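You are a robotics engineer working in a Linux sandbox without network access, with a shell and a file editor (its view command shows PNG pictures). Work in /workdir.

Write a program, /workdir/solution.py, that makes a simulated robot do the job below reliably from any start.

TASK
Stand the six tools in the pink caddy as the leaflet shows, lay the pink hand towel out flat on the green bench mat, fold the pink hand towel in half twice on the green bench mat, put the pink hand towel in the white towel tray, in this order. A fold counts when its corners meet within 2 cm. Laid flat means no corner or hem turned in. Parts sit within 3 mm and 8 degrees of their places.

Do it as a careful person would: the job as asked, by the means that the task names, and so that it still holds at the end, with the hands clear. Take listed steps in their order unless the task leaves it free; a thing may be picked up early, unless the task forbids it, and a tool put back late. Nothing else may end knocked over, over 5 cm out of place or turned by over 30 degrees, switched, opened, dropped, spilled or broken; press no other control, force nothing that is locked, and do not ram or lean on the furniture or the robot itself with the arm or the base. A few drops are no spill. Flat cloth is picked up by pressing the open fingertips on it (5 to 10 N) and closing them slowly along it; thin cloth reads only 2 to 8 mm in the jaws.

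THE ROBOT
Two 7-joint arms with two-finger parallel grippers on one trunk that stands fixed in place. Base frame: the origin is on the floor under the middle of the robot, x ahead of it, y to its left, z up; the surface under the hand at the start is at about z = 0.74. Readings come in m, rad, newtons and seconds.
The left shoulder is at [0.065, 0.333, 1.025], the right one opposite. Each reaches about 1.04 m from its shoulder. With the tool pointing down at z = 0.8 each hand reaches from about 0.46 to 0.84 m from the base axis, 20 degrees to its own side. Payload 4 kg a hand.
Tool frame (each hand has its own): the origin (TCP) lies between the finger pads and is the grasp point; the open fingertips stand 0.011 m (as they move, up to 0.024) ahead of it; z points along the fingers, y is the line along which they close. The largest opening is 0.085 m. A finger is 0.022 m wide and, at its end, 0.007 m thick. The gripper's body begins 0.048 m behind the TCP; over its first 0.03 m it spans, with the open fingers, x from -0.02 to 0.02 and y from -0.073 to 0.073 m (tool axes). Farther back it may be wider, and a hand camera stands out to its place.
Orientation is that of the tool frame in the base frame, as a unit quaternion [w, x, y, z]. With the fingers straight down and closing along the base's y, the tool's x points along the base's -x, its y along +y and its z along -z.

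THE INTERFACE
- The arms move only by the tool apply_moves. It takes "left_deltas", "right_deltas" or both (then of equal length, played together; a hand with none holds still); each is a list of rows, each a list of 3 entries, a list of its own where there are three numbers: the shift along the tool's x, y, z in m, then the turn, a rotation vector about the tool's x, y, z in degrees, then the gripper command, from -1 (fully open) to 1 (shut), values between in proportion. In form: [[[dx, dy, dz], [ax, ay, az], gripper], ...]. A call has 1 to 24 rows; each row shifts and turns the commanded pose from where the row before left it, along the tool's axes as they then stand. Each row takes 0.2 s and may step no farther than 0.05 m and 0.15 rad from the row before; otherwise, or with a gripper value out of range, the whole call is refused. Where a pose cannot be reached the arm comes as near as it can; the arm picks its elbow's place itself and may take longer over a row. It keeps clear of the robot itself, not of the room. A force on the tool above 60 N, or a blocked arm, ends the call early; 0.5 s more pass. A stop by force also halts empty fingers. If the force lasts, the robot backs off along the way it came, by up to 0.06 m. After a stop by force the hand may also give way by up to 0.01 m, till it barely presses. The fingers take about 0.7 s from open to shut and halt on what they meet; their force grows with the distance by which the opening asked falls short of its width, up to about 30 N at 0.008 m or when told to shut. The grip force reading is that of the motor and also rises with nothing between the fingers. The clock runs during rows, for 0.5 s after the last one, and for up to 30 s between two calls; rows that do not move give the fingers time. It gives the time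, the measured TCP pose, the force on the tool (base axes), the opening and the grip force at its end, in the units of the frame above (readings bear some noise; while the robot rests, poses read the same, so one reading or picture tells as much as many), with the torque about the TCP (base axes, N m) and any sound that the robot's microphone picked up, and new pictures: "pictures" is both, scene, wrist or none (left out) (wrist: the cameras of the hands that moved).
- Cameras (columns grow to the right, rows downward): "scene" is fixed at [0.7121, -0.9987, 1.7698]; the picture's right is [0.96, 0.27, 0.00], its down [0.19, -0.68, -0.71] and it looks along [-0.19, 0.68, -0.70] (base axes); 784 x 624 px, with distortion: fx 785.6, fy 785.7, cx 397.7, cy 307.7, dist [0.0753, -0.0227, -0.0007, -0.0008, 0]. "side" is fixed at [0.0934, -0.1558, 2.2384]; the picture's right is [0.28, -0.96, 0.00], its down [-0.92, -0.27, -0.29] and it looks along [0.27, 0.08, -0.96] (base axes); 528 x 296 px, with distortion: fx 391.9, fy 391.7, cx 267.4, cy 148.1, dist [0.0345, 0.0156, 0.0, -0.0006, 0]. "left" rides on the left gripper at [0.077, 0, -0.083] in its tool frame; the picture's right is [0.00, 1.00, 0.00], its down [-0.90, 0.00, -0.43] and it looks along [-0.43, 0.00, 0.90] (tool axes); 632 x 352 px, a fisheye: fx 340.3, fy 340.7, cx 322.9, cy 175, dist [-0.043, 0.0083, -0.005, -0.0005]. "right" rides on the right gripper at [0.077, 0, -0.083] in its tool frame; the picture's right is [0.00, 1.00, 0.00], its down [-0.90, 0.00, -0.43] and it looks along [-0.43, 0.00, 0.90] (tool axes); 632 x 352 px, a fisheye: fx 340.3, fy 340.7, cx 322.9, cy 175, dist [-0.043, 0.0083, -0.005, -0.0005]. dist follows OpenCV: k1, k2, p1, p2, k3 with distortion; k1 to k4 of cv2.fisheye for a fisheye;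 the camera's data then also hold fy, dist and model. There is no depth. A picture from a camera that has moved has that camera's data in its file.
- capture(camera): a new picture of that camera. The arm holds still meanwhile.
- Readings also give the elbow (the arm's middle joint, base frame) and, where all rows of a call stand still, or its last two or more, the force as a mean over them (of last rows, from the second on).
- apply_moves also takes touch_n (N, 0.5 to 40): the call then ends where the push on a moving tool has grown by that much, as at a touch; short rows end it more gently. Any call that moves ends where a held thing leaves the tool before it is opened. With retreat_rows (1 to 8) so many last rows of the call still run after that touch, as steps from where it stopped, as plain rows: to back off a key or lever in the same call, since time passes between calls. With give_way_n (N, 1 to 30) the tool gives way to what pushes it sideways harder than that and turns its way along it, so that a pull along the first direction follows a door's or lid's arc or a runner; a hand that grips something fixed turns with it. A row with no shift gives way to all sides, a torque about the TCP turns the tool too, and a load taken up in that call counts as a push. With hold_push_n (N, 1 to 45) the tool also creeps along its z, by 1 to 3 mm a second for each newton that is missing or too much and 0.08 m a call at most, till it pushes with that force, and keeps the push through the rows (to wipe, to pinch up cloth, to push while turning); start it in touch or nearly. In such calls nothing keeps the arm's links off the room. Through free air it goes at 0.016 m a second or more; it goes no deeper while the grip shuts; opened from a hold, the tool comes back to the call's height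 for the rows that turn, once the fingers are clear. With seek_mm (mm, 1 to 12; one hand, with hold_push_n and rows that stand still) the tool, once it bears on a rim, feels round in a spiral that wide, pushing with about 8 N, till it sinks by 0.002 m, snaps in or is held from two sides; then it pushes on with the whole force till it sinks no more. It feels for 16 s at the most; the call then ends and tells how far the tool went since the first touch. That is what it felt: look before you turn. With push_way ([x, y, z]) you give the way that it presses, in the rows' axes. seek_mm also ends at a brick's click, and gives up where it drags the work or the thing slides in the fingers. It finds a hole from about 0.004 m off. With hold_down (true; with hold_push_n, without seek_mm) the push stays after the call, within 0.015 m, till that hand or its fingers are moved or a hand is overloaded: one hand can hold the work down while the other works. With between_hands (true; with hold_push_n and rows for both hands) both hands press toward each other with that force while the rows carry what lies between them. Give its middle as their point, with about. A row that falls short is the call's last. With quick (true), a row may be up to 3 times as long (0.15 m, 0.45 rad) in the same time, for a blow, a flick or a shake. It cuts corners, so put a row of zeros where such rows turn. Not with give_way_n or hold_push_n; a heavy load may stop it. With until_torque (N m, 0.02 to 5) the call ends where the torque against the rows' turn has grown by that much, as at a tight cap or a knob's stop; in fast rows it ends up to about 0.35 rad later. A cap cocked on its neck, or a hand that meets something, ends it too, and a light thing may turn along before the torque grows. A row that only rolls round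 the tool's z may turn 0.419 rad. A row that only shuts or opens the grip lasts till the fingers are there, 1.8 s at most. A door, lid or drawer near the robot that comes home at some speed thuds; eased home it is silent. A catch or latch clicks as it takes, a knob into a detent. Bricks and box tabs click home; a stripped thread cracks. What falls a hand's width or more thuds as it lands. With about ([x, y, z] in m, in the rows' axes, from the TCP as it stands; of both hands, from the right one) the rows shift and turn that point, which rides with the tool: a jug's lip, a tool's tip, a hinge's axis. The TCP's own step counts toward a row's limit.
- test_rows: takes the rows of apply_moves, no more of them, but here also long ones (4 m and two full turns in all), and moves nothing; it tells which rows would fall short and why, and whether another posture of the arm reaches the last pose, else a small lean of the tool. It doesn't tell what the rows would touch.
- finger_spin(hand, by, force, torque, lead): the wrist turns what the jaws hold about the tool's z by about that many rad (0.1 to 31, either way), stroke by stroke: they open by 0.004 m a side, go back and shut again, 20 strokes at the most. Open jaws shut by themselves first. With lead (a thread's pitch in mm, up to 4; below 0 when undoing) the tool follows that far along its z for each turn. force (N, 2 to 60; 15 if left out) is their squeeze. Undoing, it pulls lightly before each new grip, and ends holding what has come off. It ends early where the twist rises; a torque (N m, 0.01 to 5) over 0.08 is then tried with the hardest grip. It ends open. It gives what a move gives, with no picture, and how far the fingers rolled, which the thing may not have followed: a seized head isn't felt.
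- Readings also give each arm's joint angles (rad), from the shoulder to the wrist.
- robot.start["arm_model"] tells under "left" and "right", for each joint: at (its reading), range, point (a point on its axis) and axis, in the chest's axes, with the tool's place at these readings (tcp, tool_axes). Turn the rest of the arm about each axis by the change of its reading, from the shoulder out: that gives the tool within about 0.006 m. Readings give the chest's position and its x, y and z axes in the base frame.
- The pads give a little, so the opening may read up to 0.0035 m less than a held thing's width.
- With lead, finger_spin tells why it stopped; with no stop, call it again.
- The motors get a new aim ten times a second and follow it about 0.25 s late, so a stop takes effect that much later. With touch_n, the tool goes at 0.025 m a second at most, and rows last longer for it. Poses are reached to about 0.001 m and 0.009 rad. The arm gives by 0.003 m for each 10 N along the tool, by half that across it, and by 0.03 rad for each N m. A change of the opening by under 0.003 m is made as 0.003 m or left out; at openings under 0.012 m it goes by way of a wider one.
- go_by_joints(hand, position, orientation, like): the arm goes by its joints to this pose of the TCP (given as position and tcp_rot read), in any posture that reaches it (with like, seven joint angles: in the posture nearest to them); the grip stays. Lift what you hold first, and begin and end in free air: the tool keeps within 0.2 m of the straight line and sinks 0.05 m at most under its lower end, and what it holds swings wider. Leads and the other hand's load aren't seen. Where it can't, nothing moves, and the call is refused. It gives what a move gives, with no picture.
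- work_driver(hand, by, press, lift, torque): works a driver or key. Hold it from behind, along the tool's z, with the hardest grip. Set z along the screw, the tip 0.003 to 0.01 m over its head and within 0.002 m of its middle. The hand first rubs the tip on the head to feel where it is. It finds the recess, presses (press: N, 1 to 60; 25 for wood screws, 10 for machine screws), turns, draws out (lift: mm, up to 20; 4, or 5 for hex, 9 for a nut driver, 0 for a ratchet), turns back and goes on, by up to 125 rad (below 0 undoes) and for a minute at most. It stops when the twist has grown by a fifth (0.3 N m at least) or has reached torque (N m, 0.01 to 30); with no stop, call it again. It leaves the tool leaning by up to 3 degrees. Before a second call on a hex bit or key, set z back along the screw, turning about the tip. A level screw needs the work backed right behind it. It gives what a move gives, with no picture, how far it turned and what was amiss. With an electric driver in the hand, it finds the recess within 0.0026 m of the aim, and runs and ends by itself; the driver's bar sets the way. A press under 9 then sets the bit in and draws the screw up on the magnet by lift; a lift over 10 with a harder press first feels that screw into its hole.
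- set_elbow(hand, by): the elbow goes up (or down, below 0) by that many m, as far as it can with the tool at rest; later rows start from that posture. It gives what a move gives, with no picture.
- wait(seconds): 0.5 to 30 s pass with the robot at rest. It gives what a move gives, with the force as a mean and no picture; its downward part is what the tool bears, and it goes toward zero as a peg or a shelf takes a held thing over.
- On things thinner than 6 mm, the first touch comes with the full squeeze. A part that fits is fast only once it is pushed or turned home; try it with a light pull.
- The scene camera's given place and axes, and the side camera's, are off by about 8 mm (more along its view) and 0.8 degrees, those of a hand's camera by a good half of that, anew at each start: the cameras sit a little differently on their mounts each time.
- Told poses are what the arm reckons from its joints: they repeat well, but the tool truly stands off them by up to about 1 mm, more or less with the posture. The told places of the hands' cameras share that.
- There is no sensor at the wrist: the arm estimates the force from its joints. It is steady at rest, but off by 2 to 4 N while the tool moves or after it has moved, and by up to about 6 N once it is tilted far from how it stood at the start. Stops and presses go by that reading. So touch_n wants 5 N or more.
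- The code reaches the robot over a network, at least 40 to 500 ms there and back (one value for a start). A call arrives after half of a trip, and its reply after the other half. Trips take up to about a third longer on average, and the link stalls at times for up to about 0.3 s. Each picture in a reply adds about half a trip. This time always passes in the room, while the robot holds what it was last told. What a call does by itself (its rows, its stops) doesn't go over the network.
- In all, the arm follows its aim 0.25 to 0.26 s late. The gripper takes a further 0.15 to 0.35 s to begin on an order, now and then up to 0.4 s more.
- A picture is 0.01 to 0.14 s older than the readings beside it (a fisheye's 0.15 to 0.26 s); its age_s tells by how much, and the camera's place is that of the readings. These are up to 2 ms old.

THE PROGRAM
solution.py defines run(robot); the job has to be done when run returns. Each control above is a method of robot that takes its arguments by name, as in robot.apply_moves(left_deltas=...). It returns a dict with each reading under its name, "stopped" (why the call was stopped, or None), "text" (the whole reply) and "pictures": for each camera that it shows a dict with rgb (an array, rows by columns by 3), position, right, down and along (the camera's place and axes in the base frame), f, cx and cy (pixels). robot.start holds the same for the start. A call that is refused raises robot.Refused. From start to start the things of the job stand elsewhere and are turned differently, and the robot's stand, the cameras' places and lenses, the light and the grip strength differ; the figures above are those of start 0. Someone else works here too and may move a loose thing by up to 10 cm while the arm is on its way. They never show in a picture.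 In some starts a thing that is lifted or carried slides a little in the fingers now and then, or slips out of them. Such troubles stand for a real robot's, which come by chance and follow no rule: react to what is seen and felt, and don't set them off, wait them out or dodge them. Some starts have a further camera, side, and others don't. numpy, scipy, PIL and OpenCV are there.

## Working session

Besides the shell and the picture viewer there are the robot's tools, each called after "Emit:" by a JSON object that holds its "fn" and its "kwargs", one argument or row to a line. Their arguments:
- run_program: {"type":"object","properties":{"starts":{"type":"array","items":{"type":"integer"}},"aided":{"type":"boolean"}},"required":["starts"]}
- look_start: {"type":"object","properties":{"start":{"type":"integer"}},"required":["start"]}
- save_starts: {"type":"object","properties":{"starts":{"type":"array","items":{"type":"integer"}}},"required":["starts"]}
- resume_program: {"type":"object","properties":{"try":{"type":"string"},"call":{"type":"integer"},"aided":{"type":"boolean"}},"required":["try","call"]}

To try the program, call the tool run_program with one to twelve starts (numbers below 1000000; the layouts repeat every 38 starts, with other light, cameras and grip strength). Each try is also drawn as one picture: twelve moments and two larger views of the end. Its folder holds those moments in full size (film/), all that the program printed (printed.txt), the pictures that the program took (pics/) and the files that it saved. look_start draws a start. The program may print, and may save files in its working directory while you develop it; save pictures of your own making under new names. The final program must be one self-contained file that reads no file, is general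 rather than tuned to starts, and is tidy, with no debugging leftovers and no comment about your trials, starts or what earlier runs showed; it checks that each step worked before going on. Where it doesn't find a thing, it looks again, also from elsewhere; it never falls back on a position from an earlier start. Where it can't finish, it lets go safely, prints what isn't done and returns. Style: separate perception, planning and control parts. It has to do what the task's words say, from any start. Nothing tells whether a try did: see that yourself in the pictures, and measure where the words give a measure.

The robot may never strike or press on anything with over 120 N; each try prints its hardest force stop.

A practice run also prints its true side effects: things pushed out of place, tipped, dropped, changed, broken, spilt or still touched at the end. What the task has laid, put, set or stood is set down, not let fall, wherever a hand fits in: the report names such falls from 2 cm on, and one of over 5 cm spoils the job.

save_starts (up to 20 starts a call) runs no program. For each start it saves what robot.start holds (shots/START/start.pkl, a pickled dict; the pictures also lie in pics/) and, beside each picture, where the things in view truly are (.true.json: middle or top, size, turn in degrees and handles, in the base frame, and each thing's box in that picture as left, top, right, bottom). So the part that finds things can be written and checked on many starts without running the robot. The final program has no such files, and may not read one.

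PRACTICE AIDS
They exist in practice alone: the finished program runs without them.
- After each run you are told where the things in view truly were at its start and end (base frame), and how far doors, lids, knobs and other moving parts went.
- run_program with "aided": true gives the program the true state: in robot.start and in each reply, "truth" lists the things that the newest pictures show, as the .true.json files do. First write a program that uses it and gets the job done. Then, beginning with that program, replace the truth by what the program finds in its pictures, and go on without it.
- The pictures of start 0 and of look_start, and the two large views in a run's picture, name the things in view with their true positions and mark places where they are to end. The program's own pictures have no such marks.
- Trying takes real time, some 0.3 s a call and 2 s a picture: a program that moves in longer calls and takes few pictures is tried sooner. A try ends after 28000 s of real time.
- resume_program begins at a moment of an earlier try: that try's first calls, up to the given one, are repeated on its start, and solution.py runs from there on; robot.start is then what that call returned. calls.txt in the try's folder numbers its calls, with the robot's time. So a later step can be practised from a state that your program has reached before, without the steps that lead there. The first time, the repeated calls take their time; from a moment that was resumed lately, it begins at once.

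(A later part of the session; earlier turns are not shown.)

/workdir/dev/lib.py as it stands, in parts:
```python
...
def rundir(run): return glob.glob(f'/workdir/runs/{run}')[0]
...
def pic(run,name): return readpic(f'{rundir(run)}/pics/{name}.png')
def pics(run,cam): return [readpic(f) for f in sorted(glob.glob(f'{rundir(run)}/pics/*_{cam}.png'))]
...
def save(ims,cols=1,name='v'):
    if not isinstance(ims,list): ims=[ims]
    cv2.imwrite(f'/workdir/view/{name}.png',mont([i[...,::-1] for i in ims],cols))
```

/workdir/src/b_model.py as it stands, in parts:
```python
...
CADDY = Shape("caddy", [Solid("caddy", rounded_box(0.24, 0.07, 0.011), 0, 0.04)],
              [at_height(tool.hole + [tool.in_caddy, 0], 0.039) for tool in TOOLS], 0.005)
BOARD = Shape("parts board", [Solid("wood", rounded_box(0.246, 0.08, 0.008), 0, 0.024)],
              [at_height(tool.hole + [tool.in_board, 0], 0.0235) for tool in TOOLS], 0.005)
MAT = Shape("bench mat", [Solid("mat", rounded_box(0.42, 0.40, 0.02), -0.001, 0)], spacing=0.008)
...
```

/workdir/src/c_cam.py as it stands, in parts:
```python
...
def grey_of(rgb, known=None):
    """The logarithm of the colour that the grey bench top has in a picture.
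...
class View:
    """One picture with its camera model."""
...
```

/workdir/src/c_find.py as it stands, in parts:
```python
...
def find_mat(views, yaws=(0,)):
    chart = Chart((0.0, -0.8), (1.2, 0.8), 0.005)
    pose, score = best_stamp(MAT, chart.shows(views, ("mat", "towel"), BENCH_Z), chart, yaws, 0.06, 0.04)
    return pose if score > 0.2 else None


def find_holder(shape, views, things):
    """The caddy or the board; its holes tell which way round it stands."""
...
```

```bash
cd /workdir; cat src/e_rig.py src/e_tools.py src/f_run.py
```

```text
# ======================================================================================
# Control
# ======================================================================================


class Rig:
    """The robot's readings, moves and cameras."""

    def __init__(self, robot):
        self.robot, self.readings = robot, robot.start
        self.arms = {hand: ArmModel(robot.start, hand) for hand in HANDS}
        self.opening = {hand: self.width(hand) if self.width(hand) > 0.03 else 0.0 for hand in HANDS}
        self.aims = {hand: self.pose(hand) for hand in HANDS}
        self.mount_errors, self.greys = {}, {}

    def pose(self, hand):
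        w, x, y, z = self.readings[f"{hand}_tcp_rot"]
        return Pose(self.readings[f"{hand}_position"], Rotation.from_quat([x, y, z, w]).as_matrix())

    def joints(self, hand):
        return np.array(self.readings[f"{hand}_joint angles"])

    def width(self, hand):
        return self.readings[f"{hand}_gripper_width"]

    def grips(self, hand, force=4):
        return self.readings[f"{hand}_finger_force"] > force and self.width(hand) > 0.0004

    def has_slipped(self):
        """Whether the last call ended because something slid from the fingers."""
        return "left the" in (self.readings["stopped"] or "")

    def view(self, camera, picture):
        view = View(picture, self.mount_errors.get(camera), self.greys.get(camera))
        self.greys.setdefault(camera, view.grey)
        if camera in HANDS:
            fingers = gripper(self.width(camera)).solids[:6]
            view.blank_out(fingers, self.pose(camera), 3 if camera in self.mount_errors else 16)
        return view

    def look(self, camera):
        return self.view(camera, self.robot.capture(camera=camera)["pictures"][camera])

    def call(self, control, **arguments):
        """Runs one of the robot's controls. True if it ran to its end."""
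        try:
            self.readings = getattr(self.robot, control)(**arguments)
        except self.robot.Refused as refusal:
            raise Setback(f"a move was refused: {refusal}")
        for hand, aim in self.aims.items():
            if self.readings["stopped"] or aim.distance(self.pose(hand)) > 0.004:
                self.aims[hand] = self.pose(hand)
        return not self.readings["stopped"]

    def glide(self, paths, opening=None, step=0.035, rows=1, rest=0, **guards):
        """Moves the hands straight from pose to pose, the fingers going evenly to the opening.

        Each stretch takes at least so many rows; rest rows follow. True if nothing stopped it.
        """
        trail = {hand: [self.aims[hand]] for hand in paths}
        for goals in zip(*paths.values()):
            starts = [trail[hand][-1] for hand in paths]
            count = max([rows] + [steps_between(a, b, step, 0.14) for a, b in zip(starts, goals)])
            for hand, a, b in zip(paths, starts, goals):
                trail[hand] += [a.toward(b, (k + 1) / count) for k in range(count)]
        widths = {}
        for hand, poses in trail.items():
            last = self.opening[hand] if opening is None else opening
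            widths[hand] = np.r_[np.linspace(self.opening[hand], last, len(poses)), [last] * rest]
            poses += poses[-1:] * rest
        return all(self.play({hand: (trail[hand][k:k + 25], widths[hand][k + 1:k + 25]) for hand in paths}, **guards)
                   for k in range(0, len(poses) - 1, 24))

    def play(self, moves, **guards):
        """One call of apply_moves: for each hand its poses, and the openings from the second pose on."""
        rows = {}
        for hand, (poses, widths) in moves.items():
            grips = np.clip(1 - 2 * widths / FULL_OPENING, -1, 1).tolist()
            rows[f"{hand}_deltas"] = [[a.to_local(b.p).tolist(), np.degrees(a.turn_to(b)).tolist(), grip]
                                      for a, b, grip in zip(poses, poses[1:], grips)]
            self.aims[hand], self.opening[hand] = poses[-1], widths[-1]
        return self.call("apply_moves", **rows, **guards)

    def set_fingers(self, hands, opening, rows=1, rest=1, **guards):
        return self.glide({hand: [self.aims[hand]] for hand in hands}, opening, rows=rows, rest=rest, **guards)

    def grasp(self, hand, opening):
        """Closes the fingers slowly, but through narrow openings in one go: a halt there leaves the grip weak."""
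        widths = np.r_[np.linspace(self.opening[hand], opening, 6)[1:], opening, opening]
        return self.play({hand: ([self.aims[hand]] * 8, np.where(widths < 0.012, opening, widths))})

    def swing(self, hand, pose, posture):
        x, y, z, w = Rotation.from_matrix(pose.R).as_quat().tolist()
        self.aims[hand] = pose
        return self.call("go_by_joints", hand=hand, position=pose.p.tolist(), orientation=[w, x, y, z],
                         like=posture.tolist())


def other(hand):
    return HANDS[1 - HANDS.index(hand)]


class Bench:
    """What is known of the things on the bench, and moves that keep clear of them."""

    def __init__(self, rig):
        self.rig, self.things, self.held = rig, {}, {hand: {} for hand in HANDS}

    def around(self, hand, *ignored):
        things = {shape: pose for shape, pose in self.things.items() if shape not in ignored}
        return Surroundings(self.rig.arms[hand], things, self.rig.arms[other(hand)], self.rig.joints(other(hand)))

    def load(self, hand):
        return {gripper(max(self.rig.opening[hand], self.rig.width(hand))): ORIGIN, **self.held[hand]}

    def travel(self, hand, goal):
        """Takes the hand to a pose by way of the free air above the things."""
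        rig = self.rig
        routes = plan_journey(self.around(hand), rig.pose(hand), rig.joints(hand), goal, self.load(hand))
        if routes is None:
            raise NoWay(f"the {hand} hand has no clear way")
        for route in routes:
            if route.straight:
                arrived = rig.glide({hand: route.up + [route.over] + route.down})
            else:
                arrived = ((not route.up or rig.glide({hand: route.up})) and rig.swing(hand, route.over, route.posture)
                           and (not route.down or rig.glide({hand: route.down})))
            if not arrived:
                break
        if np.linalg.norm(rig.pose(hand).p - goal.p) > 0.01:
            raise Setback(f"the {hand} hand was stopped on its way")

    def rise(self, hand):
        way = self.around(hand).ascent(self.rig.pose(hand), self.load(hand))
        if way:
            self.rig.glide({hand: way})

    def look_at(self, hand, target, yaw, height, pitch=0.0):
        """A view of the target, or None where the hand cannot get to such a place."""
        pose = plan_look(self.around(hand), target, yaw, height, pitch)
        if pose is None:
            return None
        if not self.held[hand] and self.rig.opening[hand] < FULL_OPENING:
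            self.rise(hand)
            self.rig.set_fingers([hand], FULL_OPENING, rest=0)
        try:
            self.travel(hand, pose)
        except NoWay:
            return None
        return self.rig.look(hand)

    def look_round(self, hand, target, yaws, height):
        views = [self.look_at(hand, target, yaw, height) for yaw in yaws]
        return [view for view in views if view is not None]

    def park(self, hand):
        """Takes the hand up and to its own side."""
        side = 1 if hand == "left" else -1
        for x, y in itertools.product((-0.08, 0.0, 0.08), (0.33, 0.25)):
            pose = Pose(self.things[MAT].p + [x, side * y, 0.3], hand_axes(180, 10))
            pose = self.rig.arms[hand].within_reach(pose)
            if np.linalg.norm(self.rig.pose(hand).p - pose.p) < 0.005:
                return
            if self.rig.arms[hand].posture(pose) is not None:
                return self.travel(hand, pose)

    def search(self, hand, finder, targets, what):
        """Looks from one place after another till the finder finds its thing in the view."""
        for target, yaw in targets:
            view = self.look_at(hand, target, yaw, 0.42, 12)
            found = None if view is None else finder(view)
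            if found is not None:
                return found
        raise Setback(f"the {what} was not found")

    def find_mat(self):
        """Finds the mat, which also places the furniture, and the towel that lies on it."""
        rig, yaws = self.rig, (0, 30, 45, 60)
        views = [rig.view(camera, picture) for camera, picture in rig.robot.start["pictures"].items()]
        mat = find_mat(views, yaws)
        for hand in HANDS if mat is None else ():
            rig.glide({hand: [rig.pose(hand).raised(0.06) @ Pose(np.zeros(3), rot("y", 15))]})
            views += [rig.look(hand), rig.look("scene")]
            mat = find_mat(views, yaws)
        if mat is None:
            raise Setback("the mat was not found")
        if abs(mat.yaw) > 15:
            raise Setback("the bench stands at a slant, where only one hand reaches the mat")
        self.things[MAT] = mat
        outline = towel_outline(views, mat, BENCH_Z + 0.015)
        if outline is not None:
            self.things.update([heap_of(outline)])


# ---------------------------------------------------------------- filling the caddy


class CaddyJob:
    """Stands the tools in the caddy, with the left hand."""

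    hand = "left"

    def __init__(self, bench):
        self.bench, self.rig, self.things = bench, bench.rig, bench.things
        self.seated, self.grip_width, self.opening, self.picked_at = [], 0.0, 0.0, None

    # Finding the things

    def places_to_look(self):
        places = [(0, 0.33, 180), (-0.1, 0.33, 90), (0.1, 0.33, 150),
                  (-0.1, 0.1, 180), (0, 0.48, 90), (0.05, -0.1, 180)]
        return [(self.things[MAT].p + [x, y, 0], yaw) for x, y, yaw in places]

    def find_holders(self):
        """Looks from one place after another till the caddy and the board have each been seen whole."""
        missing, places, yaws = [CADDY, BOARD], self.places_to_look(), [90, 180, 135, 45]
        while missing and places:
            view = self.bench.look_at(self.hand, *places.pop(0), 0.42, 12)
            for shape in list(missing) if view else []:
                pose = find_holder(shape, [view], without(self.things, *TOOLS) | {MAT: self.things[MAT]})
                if pose is None:
                    continue
                self.things[shape] = pose
                if shows_both_ends(view, shape, pose) or not yaws:
                    missing.remove(shape)
                else:
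                    places.insert(0, (pose.p, yaws.pop(0)))
        if missing:
            raise Setback(f"the {missing[0].name} was not found")
        self.things.update({tool: socket(tool, CADDY, self.things[CADDY]) for tool in self.seated})

    def calibrate(self):
        """Finds how the hand's camera sits, from views of the caddy from three sides."""
        for height in (0.25, 0.29):
            views = self.bench.look_round(self.hand, self.things[CADDY].p, (180, 100, 20), height)
            error, poses, fit = calibrate(views, self.things, [CADDY, MAT])
            if len(views) > 1 and fit.share > 0.5:
                self.rig.mount_errors[self.hand] = error
                self.things.update(poses)
                return
            self.find_holders()
        raise Setback("the hand's camera could not be set against the caddy")

    def find_tools(self):
        """Finds the board and all tools that are not yet in the caddy."""
        missing = [tool for tool in TOOLS if tool not in self.seated]
        for tool in missing:
            self.things.pop(tool, None)
        middles = [self.things[BOARD].p, self.things[CADDY].p] + [place for place, _ in self.places_to_look()[:4]]
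        for k, middle in enumerate(middles):
            views = self.bench.look_round(self.hand, middle, (20, 100, 180)[::1 if k % 2 == 0 else -1], 0.33)
            if k == 0:
                board = find_holder(BOARD, views, self.things)
                self.things[BOARD] = self.things[BOARD] if board is None else board
            for tool in list(missing):
                pose = find_tool(tool, views, self.things)
                if pose is not None:
                    self.things[tool] = pose
                    missing.remove(tool)
            if not missing:
                return
        raise GivenUp(f"the {missing[0].name} was not found")

    def scene(self):
        """The things on the bench and the one in the hand."""
        hand = self.rig.pose(self.hand)
        return self.things | {tool: hand @ held for tool, held in self.bench.held[self.hand].items()}

    def is_in(self, holder, tool):
        return tool in self.things and stands_in(tool, self.things[tool], holder, self.things)

    def holder_is_there(self, holder, view, refine=True):
        """Checks that the caddy or the board has not been moved; refines its place and that of the tools in it."""
        pose, fit = track(holder, self.things[holder], [view], self.scene(), leeway=(0.002, 0.002, 0.02))
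        if refine and fit.expected >= 60 and fit.share > 0.4:
            self.things.update({tool: socket(tool, holder, pose) for tool in TOOLS if self.is_in(holder, tool)})
            self.things[holder] = pose
        return fit.expected < 30 or fit.share > (0.25 if refine else 0.08)

    def tool_is_there(self, tool, view, refine=True):
        """Checks that a tool has not been moved, and refines its place."""
        holder = next((holder for holder in (BOARD, CADDY) if self.is_in(holder, tool)), None)
        if refine and holder and not self.holder_is_there(holder, view):
            return False
        pose, fit = track(tool, self.things[tool], [view], self.scene(), leeway=(0.002, 0.002, 0.02))
        plain = fit.expected >= 30 and fit.share > 0.4
        if plain and refine and not holder:
            self.things[tool] = pose
        clarity = seen_at(tool, self.things[tool], view, self.scene())
        return clarity is None or clarity > 0.55 or (plain and np.linalg.norm(pose.p - self.things[tool].p) < 0.004)

    # Handling one tool

    def pick(self, tool, grip):
        bench, rig, hand = self.bench, self.rig, self.hand
        goal, width, self.opening = grip.on(tool, self.things[tool]), grip.width(tool), grip.opening(tool)
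        view = bench.look_at(hand, self.things[tool].to_world(UP * tool.height / 2), wrap(goal.yaw + 180), 0.27)
        loose = [shape for shape in TOOLS if shape not in self.seated]
        if view and not (self.holder_is_there(BOARD, view, refine=False)
                         and all(self.tool_is_there(shape, view, refine=shape is tool) for shape in loose)):
            raise Setback("something has been moved")
        goal = grip.on(tool, self.things[tool])
        top = self.things[tool].to_world(tool.wireframe)[:, 2].max()
        above = top + 0.012 - lowest({gripper(self.opening): ORIGIN}, goal)
        rig.set_fingers([hand], self.opening, rest=0)
        bench.travel(hand, rig.arms[hand].within_reach(goal.raised(above)))
        if not self.tool_is_there(tool, rig.look(hand)):
            raise Setback(f"the {tool.name} has been moved")
        goal = grip.on(tool, self.things[tool])
        rig.glide({hand: [rig.arms[hand].within_reach(goal.raised(above)), goal]}, step=0.005, touch_n=9)
        if rig.pose(hand).p[2] - goal.p[2] > 0.003:
            raise Setback(f"the fingers met something above the {tool.name}")
        rig.grasp(hand, max(0.0, width - 0.01))
        if not (rig.grips(hand, 8) and width * (1 - tool.give) - 0.0037 < rig.width(hand) < width + 0.0015):
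            rig.set_fingers([hand], self.opening)
            bench.rise(hand)
            raise Setback(f"the {tool.name} is not rightly between the pads")
        self.picked_at, self.grip_width = self.things.pop(tool), rig.width(hand)
        centring = goal.R[:, 1] * (goal.R[:, 1] @ (rig.pose(hand).p - goal.p))
        bench.held[hand][tool] = Pose(rig.pose(hand).p, goal.R).inverse() @ self.picked_at.shifted(centring)
        rig.glide({hand: [rig.pose(hand).raised(0.03)]}, step=0.012)

    def look_at_load(self, tool, pushed):
        """Looks how the tool sits in the hand. Gives the view, and whether it showed the tool."""
        rig, hand, load = self.rig, self.hand, self.bench.held[self.hand]
        if rig.width(hand) < self.grip_width - 0.002:
            raise Setback(f"the {tool.name} has slipped out")
        view = rig.look(hand)
        held = find_held(tool, load[tool], rig.pose(hand), view, without(self.things), pushed)
        load[tool] = held or load[tool]
        return view, held is not None

    def release(self, tool):
        bench, rig, hand = self.bench, self.rig, self.hand
        self.things[tool] = rig.pose(hand) @ bench.held[hand].pop(tool)
        rig.set_fingers([hand], self.opening, rows=3)
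        bench.rise(hand)

    def hand_pose(self, tool, pose):
        """Where the hand has to be for the held tool to have this pose."""
        return pose @ self.bench.held[self.hand][tool].inverse()

    def feel_in(self, tool, seat, holder):
        """Lowers the tool to its seat in a socket, feeling round where it meets the rim. True once it is down."""
        rig, hand, depth = self.rig, self.hand, BENCH_Z + holder.height - seat.p[2]

        def height():
            return self.scene()[tool].p[2] - seat.p[2]

        way_down = [self.hand_pose(tool, seat.raised(z)) for z in (depth + 0.005, -0.002)]
        rig.glide({hand: way_down}, step=0.004, touch_n=8)
        if height() < 0.008:
            return True
        down = (rig.pose(hand).R.T @ -UP).tolist()
        rig.set_fingers([hand], None, rows=4, rest=0, hold_push_n=10, seek_mm=4, push_way=down)
        if 0.003 < height() < depth - 0.003:
            rig.glide({hand: [rig.pose(hand).raised(-height() - 0.002)]}, step=0.004, touch_n=12)
        if height() > 0.012:
            return False
        shown = self.look_at_load(tool, pushed=True)[1]
        return shown and height() < 0.012 and self.scene()[tool].R[2, 2] > math.cos(math.radians(6))

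    def lift_out(self, tool, holder):
        """Raises the held tool clear of the caddy or the board."""
        rise = BENCH_Z + holder.height + 0.012 - self.scene()[tool].p[2]
        self.rig.glide({self.hand: [self.rig.pose(self.hand).raised(max(rise, 0.005))]}, step=0.01)

    def seat(self, tool, turn):
        """Stands the held tool in its socket in the caddy."""
        bench, hand = self.bench, self.hand

        def seat():
            return seat_in_caddy(tool, self.things[CADDY], turn)

        for attempt in range(4):
            over = self.hand_pose(tool, seat().raised(SOCKET_DEPTH))
            bench.travel(hand, bench.around(hand).ascent(over, bench.load(hand))[-1])
            if not self.holder_is_there(CADDY, self.look_at_load(tool, attempt > 0)[0]):
                self.find_holders()
                continue
            bench.travel(hand, self.hand_pose(tool, seat().raised(SOCKET_DEPTH + 0.012)))
            if self.holder_is_there(CADDY, self.look_at_load(tool, attempt > 0)[0]):
                if self.feel_in(tool, seat(), CADDY):
                    return self.release(tool)
                self.lift_out(tool, CADDY)
        raise Setback(f"the {tool.name} does not go into its socket")

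    def set_down(self, tool, rest):
        """Sets the held tool down on the bench, or back into the board."""
        bench, rig, hand = self.bench, self.rig, self.hand
        bench.travel(hand, self.hand_pose(tool, rest.raised(0.035)))
        if stands_in(tool, rest, BOARD, self.things):
            self.feel_in(tool, rest, BOARD)
        else:
            rig.glide({hand: [self.hand_pose(tool, rest.raised(-0.003))]}, step=0.003, touch_n=6)
        self.release(tool)

    def confirm_seated(self, tool):
        """Looks whether the tool stands in its socket."""
        self.rig.set_fingers([self.hand], FULL_OPENING, rest=2)
        self.things[tool] = socket(tool, CADDY, self.things[CADDY])
        if not self.tool_is_there(tool, self.rig.look(self.hand)):
            raise Setback(f"the {tool.name} does not stand in its socket")

    def move_on(self, tool, tried):
        """Takes the tool to its socket, or to a place from which it can go there."""
        around = self.bench.around(self.hand, tool)
        plan = plan_seating(around, tool, self.things[tool], tried) or plan_seating(around, tool, self.things[tool])
        if plan is None:
            relay = plan_relay(around, tool, self.things[tool])
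            if relay is None:
                raise Setback(f"the {tool.name} cannot be gripped where it is")
            self.pick(tool, relay[0])
            self.set_down(tool, relay[1])
        else:
            tried.append(plan)
            self.pick(tool, plan[0])
            self.seat(tool, plan[1])
            self.confirm_seated(tool)

    def stand(self, tool):
        tried, trouble = [], None
        for _ in range(7):
            try:
                if trouble or tool not in self.things:
                    self.start_afresh()
                    trouble = None
                if not self.is_in(CADDY, tool):
                    self.move_on(tool, tried)
                if self.is_in(CADDY, tool):
                    return self.seated.append(tool)
            except GivenUp:
                raise
            except Setback as setback:
                trouble = setback
        raise trouble or Setback(f"the {tool.name} did not get to its socket")

    def put_back(self):
        """Sets what is still in the hand down where it came from."""
        held = self.bench.held[self.hand]
        if not self.rig.grips(self.hand):
            held.clear()
        for tool in list(held):
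            self.set_down(tool, self.picked_at)

    def start_afresh(self):
        self.put_back()
        self.bench.rise(self.hand)
        self.find_holders()
        self.find_tools()

    def strays(self):
        """The tools that a look at the filled caddy from the side does not show in it."""
        caddy = self.things[CADDY]
        yaws = sorted((caddy.yaw + 90, caddy.yaw - 90), key=lambda yaw: abs(wrap(yaw - 150))) + [180, 90]
        view = next(filter(None, (self.bench.look_at(self.hand, caddy.p, yaw, 0.27, -10) for yaw in yaws)), None)
        if view is None or not self.holder_is_there(CADDY, view):
            return TOOLS
        return [tool for tool in TOOLS if not self.tool_is_there(tool, view, refine=False)]

    def undone(self):
        return [f"standing the {tool.name} in the caddy" for tool in TOOLS if tool not in self.seated]

    def run(self):
        self.bench.park(other(self.hand))
        self.find_holders()
        self.calibrate()
        self.find_tools()
        for tool in TOOLS:
            self.stand(tool)
        strays = self.strays()
        for tool in strays:
            self.seated.remove(tool)
            del self.things[tool]
        for tool in strays:
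            self.stand(tool)


def run(robot):
    bench = Bench(Rig(robot))
    jobs = [CaddyJob(bench), TowelJob(bench)]
    try:
        bench.find_mat()
        for job in jobs:
            job.run()
    except Setback as setback:
        print(f"Stopped, as {setback}. Not done: {'; '.join(step for job in jobs for step in job.undone())}.")
        for job in jobs:
            with contextlib.suppress(Setback):
                job.put_back()
    for hand in HANDS if MAT in bench.things else ():
        with contextlib.suppress(Setback):
            bench.park(hand)
```

```bash
cd /workdir; cat dev/L.py dev/lib.py dev/ed.py dev/build.sh; ls runs/075_start88754/pics runs/075_start853953/pics; cat runs/075_start88754/printed.txt; cat runs/075_start88754/calls.txt | head -50
```

```text
exec(open('/workdir/dev/lib.py').read())
cal=pickle.load(open('/workdir/dev/cal005.pkl','rb'))
TN={t.name:t for t in TOOLS}
def true_world(T):
    W={}
    for t in TOOLS:
        x=T.get(t.name)
        if x and not x['tilt']: W[t]=upright(x['centre'],x['foot_top_z'][0],x['yaw'])
    for sh,n in((CADDY,'manicure caddy'),(BOARD,'left manicure caddy parts board')): W[sh]=upright(T[n]['centre'],0.74,T[n]['yaw'])
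    W[MAT]=upright(T['green bench mat']['top'],0.74,0); W[TRAY]=upright(T['towel tray']['top'],0.74,T['towel tray']['yaw'])
    return W
def overlay(s,sc=2,im=None,col=(0,255,255)):
    if im is None: im=cv2.resize(s.view.rgb,None,fx=sc,fy=sc,interpolation=cv2.INTER_CUBIC)
    for pts,al,c,mid,h in expected_edges(s):
        for u in s.view.project(s.pose.to_world(pts),s.camera): cv2.circle(im,(int((u[0]+.5)*sc),int((u[1]+.5)*sc)),1 if sc>2 else 0,col,-1)
    return im
def draw(v,W,sc=2):
    im=None
    for sh,P in W.items(): im=overlay(Sighting(v,sh,P,without(W,sh)),sc,im)
    return im

def err(P,Q,per=360):
    if P is None: return 'None'
    return f"({(P.p[0]-Q.p[0])*1e3:.1f},{(P.p[1]-Q.p[1])*1e3:.1f},{(P.p[2]-Q.p[2])*1e3:.0f},{wrap(P.yaw-Q.yaw,per):.1f})"

def mkview(src):
    p,me,g,w,H=src; v=View(p,me,g)
    if H is not None: v.blank_out(gripper(w).solids[:6],Pose(*H),3)
    return v
def helds(pat):
    for f in sorted(glob.glob(f'/workdir/runs/{pat}_held.pkl')):
        d=pickle.load(open(f,'rb')); d['f']=f.split('/')[-2][:12]+'/'+f.split('/')[-1][:4]; d['tool']=TN[d['tool']]; d['held']=Pose(*d['held']); d['hand']=Pose(*d['hand']); yield d
def mount(run):
    l=[x for x in open(rundir(run)+'/log.txt') if ' calibrate' in x][0]; return np.array([float(t) for t in l.split('[')[1].split(']')[0].split()][:6])*1e-3
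def views(run,cam='left'):
    P=pics(run,cam); g=View(P[0]).grey; me=mount(run) if cam=='left' else None
    for p in P[1:]:
        v=View(p,me,g); v.file=p['file']; yield v
def crop(im,uv,half,sc):
    im=cv2.copyMakeBorder(im,half*sc,half*sc,half*sc,half*sc,0); x,y=int(uv[0]*sc),int(uv[1]*sc); return im[y:y+2*half*sc,x:x+2*half*sc]
import json,glob,pickle,sys,os,time
sys.path.insert(0,'/workdir/dev')
for _f in open('/workdir/dev/parts.txt').read().split(): exec(compile(open(f'/workdir/src/{_f}.py').read(),_f,'exec'))
from mont import mont,load
from tab import truth
np.set_printoptions(precision=4,suppress=True,linewidth=200)
def rundir(run): return glob.glob(f'/workdir/runs/{run}')[0]
def readpic(f):
    d=json.load(open(f[:-4]+'.json')); d['rgb']=cv2.imread(f)[...,::-1].copy(); d['file']=f; return d
def pic(run,name): return readpic(f'{rundir(run)}/pics/{name}.png')
def pics(run,cam): return [readpic(f) for f in sorted(glob.glob(f'{rundir(run)}/pics/*_{cam}.png'))]
def ortho(v,o,ax,ay,w,h,res):
    g=np.array(o)+np.arange(w)[None,:,None]*res*np.array(ax)+np.arange(h)[:,None,None]*res*np.array(ay)
    uv=v.project(g).astype(np.float32); return cv2.remap(v.rgb,uv[...,0],uv[...,1],cv2.INTER_LINEAR)
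def save(ims,cols=1,name='v'):
    if not isinstance(ims,list): ims=[ims]
    cv2.imwrite(f'/workdir/view/{name}.png',mont([i[...,::-1] for i in ims],cols))
def sub(f,a,b,n=1):
    f='/workdir/'+(f if '/' in f else f'src/{f}.py'); s=open(f).read(); assert s.count(a)>=1,(f,a); open(f,'w').write(s.replace(a,b) if n==0 else s.replace(a,b,n))
def cut(f,a,b,new):
    f='/workdir/'+(f if '/' in f else f'src/{f}.py'); s=open(f).read(); i=s.index(a); j=s.index(b,i) if b else len(s); open(f,'w').write(s[:i]+new+s[j:])
#!/bin/bash
# build.sh [extra dev files...]
cd /workdir; for f in $(cat dev/parts.txt); do cat src/$f.py; done > solution.py
for f in "$@"; do cat dev/$f.py >> solution.py; done
python3 -m py_compile solution.py && wc -l solution.py
runs/075_start853953/pics:
000_left.json
000_left.png
000_right.json
000_right.png
000_scene.json
000_scene.png
000_side.json
000_side.png
005_left.json
005_left.png
008_left.json
008_left.png
011_left.json
011_left.png
014_left.json
014_left.png
017_left.json
017_left.png
020_left.json
020_left.png

runs/075_start88754/pics:
000_left.json
000_left.png
000_right.json
000_right.png
000_scene.json
000_scene.png
000_side.json
000_side.png
005_left.json
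005_left.png
008_left.json
008_left.png
011_left.json
011_left.png
014_left.json
014_left.png
017_left.json
017_left.png
020_left.json
020_left.png
023_left.json
023_left.png
026_left.json
026_left.png
029_left.json
029_left.png
032_left.json
032_left.png
035_left.json
035_left.png
038_left.json
038_left.png
Stopped, as the hand's camera could not be set against the caddy. Not done: standing the almond oil bottle in the caddy; standing the shine block in the caddy; standing the dusting brush in the caddy; standing the glass nail file in the caddy; standing the balm stick in the caddy; standing the corrector pen in the caddy; laying the towel out flat; folding it twice; putting it in the tray.
1 8.6 s go_by_joints
2 18.2 s go_by_joints
3 18.4 s capture
4 25.2 s go_by_joints
5 25.5 s capture
6 31.2 s go_by_joints
7 31.4 s capture
8 36.4 s go_by_joints
9 36.6 s capture
10 41.7 s go_by_joints
11 41.9 s capture
12 52.0 s go_by_joints
13 52.1 s capture
14 59.0 s go_by_joints
15 59.2 s capture
16 65.0 s go_by_joints
17 65.2 s capture
18 70.2 s go_by_joints
19 70.4 s capture
20 75.5 s go_by_joints
21 75.7 s capture
22 85.8 s go_by_joints
23 86.0 s capture
24 92.8 s go_by_joints
25 93.0 s capture
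26 99.7 s go_by_joints
```

```bash
cd /workdir; cat > dev/t61.py <<'E'
exec(open('/workdir/dev/L.py').read())
run=sys.argv[1]
cams=[c for c in ('scene','side','left','right') if glob.glob(rundir(run)+f'/pics/000_{c}.png')]
vs={c:View(pic(run,'000_'+c)) for c in cams}
for c,v in vs.items(): print(c,np.exp(v.grey))
mat=find_mat(list(vs.values()),(0,30,45,60)); print(mat.p,mat.yaw)
g=vs['left'].grey
P=pics(run,'left')
V=[View(p,None,g) for p in P]
things={MAT:mat}
for v,p in zip(V,P):
    print(p['file'][-12:],np.exp(v.grey),np.exp(grey_of(v.rgb)))
    for sh in (CADDY,BOARD):
        q=find_holder(sh,[v],{MAT:mat}); print('   ',sh.name,None if q is None else (q.p,round(q.yaw,1)))
save([v.rgb for v in V]+[vs['right'].rgb],3,'a')
E
timeout 200 python3 dev/t61.py 075_start88754; ls runs/075_start88754; cat runs/075_start88754/*.txt | grep -i -A3 caddy | head -30
```

```text
scene [135.0296 134.9154 129.0008]
side [133.8352 136.0632 130.0481]
left [133.7695 136.672  140.6453]
right [161.5174 168.7287 171.7246]
[ 0.535 -0.085  0.74 ] 0.0
000_left.png [133.4432 136.3386 140.3022] [133.7695 136.672  140.6453]
    caddy (array([0.5817, 0.3363, 0.74  ]), 89.0)
    parts board (array([0.4254, 0.2182, 0.74  ]), -94.3)
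005_left.png [154.2598 157.6069 162.1888] [154.6555 157.6406 161.6495]
    caddy (array([0.5657, 0.3518, 0.74  ]), 89.2)
    parts board (array([0.4105, 0.2333, 0.74  ]), -94.3)
008_left.png [129.5155 132.3257 136.1727] [129.7689 132.6016 136.6213]
    caddy (array([0.5826, 0.3508, 0.74  ]), 89.0)
    parts board (array([0.427 , 0.2324, 0.74  ]), -94.4)
011_left.png [150.6302 153.8986 158.3727] [159.1524 162.6837 168.2349]
    caddy (array([0.5651, 0.3495, 0.74  ]), 89.3)
    parts board (array([0.4075, 0.2329, 0.74  ]), -94.2)
014_left.png [132.4286 135.302  139.2354] [133.4675 136.5988 141.0163]
    caddy (array([0.5791, 0.3721, 0.74  ]), 89.3)
    parts board (array([0.4221, 0.2335, 0.74  ]), -94.2)
017_left.png [150.0297 153.285  157.7413] [152.7357 156.0052 161.2143]
    caddy (array([0.5821, 0.3373, 0.74  ]), 89.0)
    parts board None
020_left.png [155.899  159.2816 163.9122] [156.3393 159.3372 163.3677]
    caddy (array([0.5659, 0.3518, 0.74  ]), 89.3)
    parts board (array([0.4107, 0.2335, 0.74  ]), -94.2)
023_left.png [141.2411 144.3057 148.5009] [141.8102 144.9123 149.2333]
    caddy (array([0.5826, 0.351 , 0.74  ]), 88.8)
    parts board (array([0.4268, 0.2327, 0.74  ]), -94.4)
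026_left.png [139.2972 142.3196 146.4571] [147.5554 150.7278 155.6934]
    caddy (array([0.565 , 0.3499, 0.74  ]), 89.3)
    parts board (array([0.408 , 0.2326, 0.74  ]), -94.2)
029_left.png [134.3665 137.282  141.273 ] [135.7653 138.9238 143.2897]
    caddy (array([0.579, 0.351, 0.74 ]), 89.2)
    parts board (array([0.4225, 0.234 , 0.74  ]), -94.3)
032_left.png [133.7315 136.6331 140.6053] [134.2312 137.2189 141.5293]
    caddy (array([0.5819, 0.3376, 0.74  ]), 89.1)
    parts board None
035_left.png [150.9853 154.2614 158.746 ] [151.3922 154.2883 158.2324]
    caddy (array([0.5653, 0.3518, 0.74  ]), 89.2)
    parts board (array([0.4101, 0.2336, 0.74  ]), -94.1)
038_left.png [147.7212 150.9264 155.3141] [148.0281 151.2628 155.7665]
    caddy (array([0.5824, 0.3507, 0.74  ]), 88.9)
    parts board (array([0.4268, 0.2325, 0.74  ]), -94.3)
calls.txt
film
film.png
pics
printed.txt
solution.py
Stopped, as the hand's camera could not be set against the caddy. Not done: standing the almond oil bottle in the caddy; standing the shine block in the caddy; standing the dusting brush in the caddy; standing the glass nail file in the caddy; standing the balm stick in the caddy; standing the corrector pen in the caddy; laying the towel out flat; folding it twice; putting it in the tray.
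```

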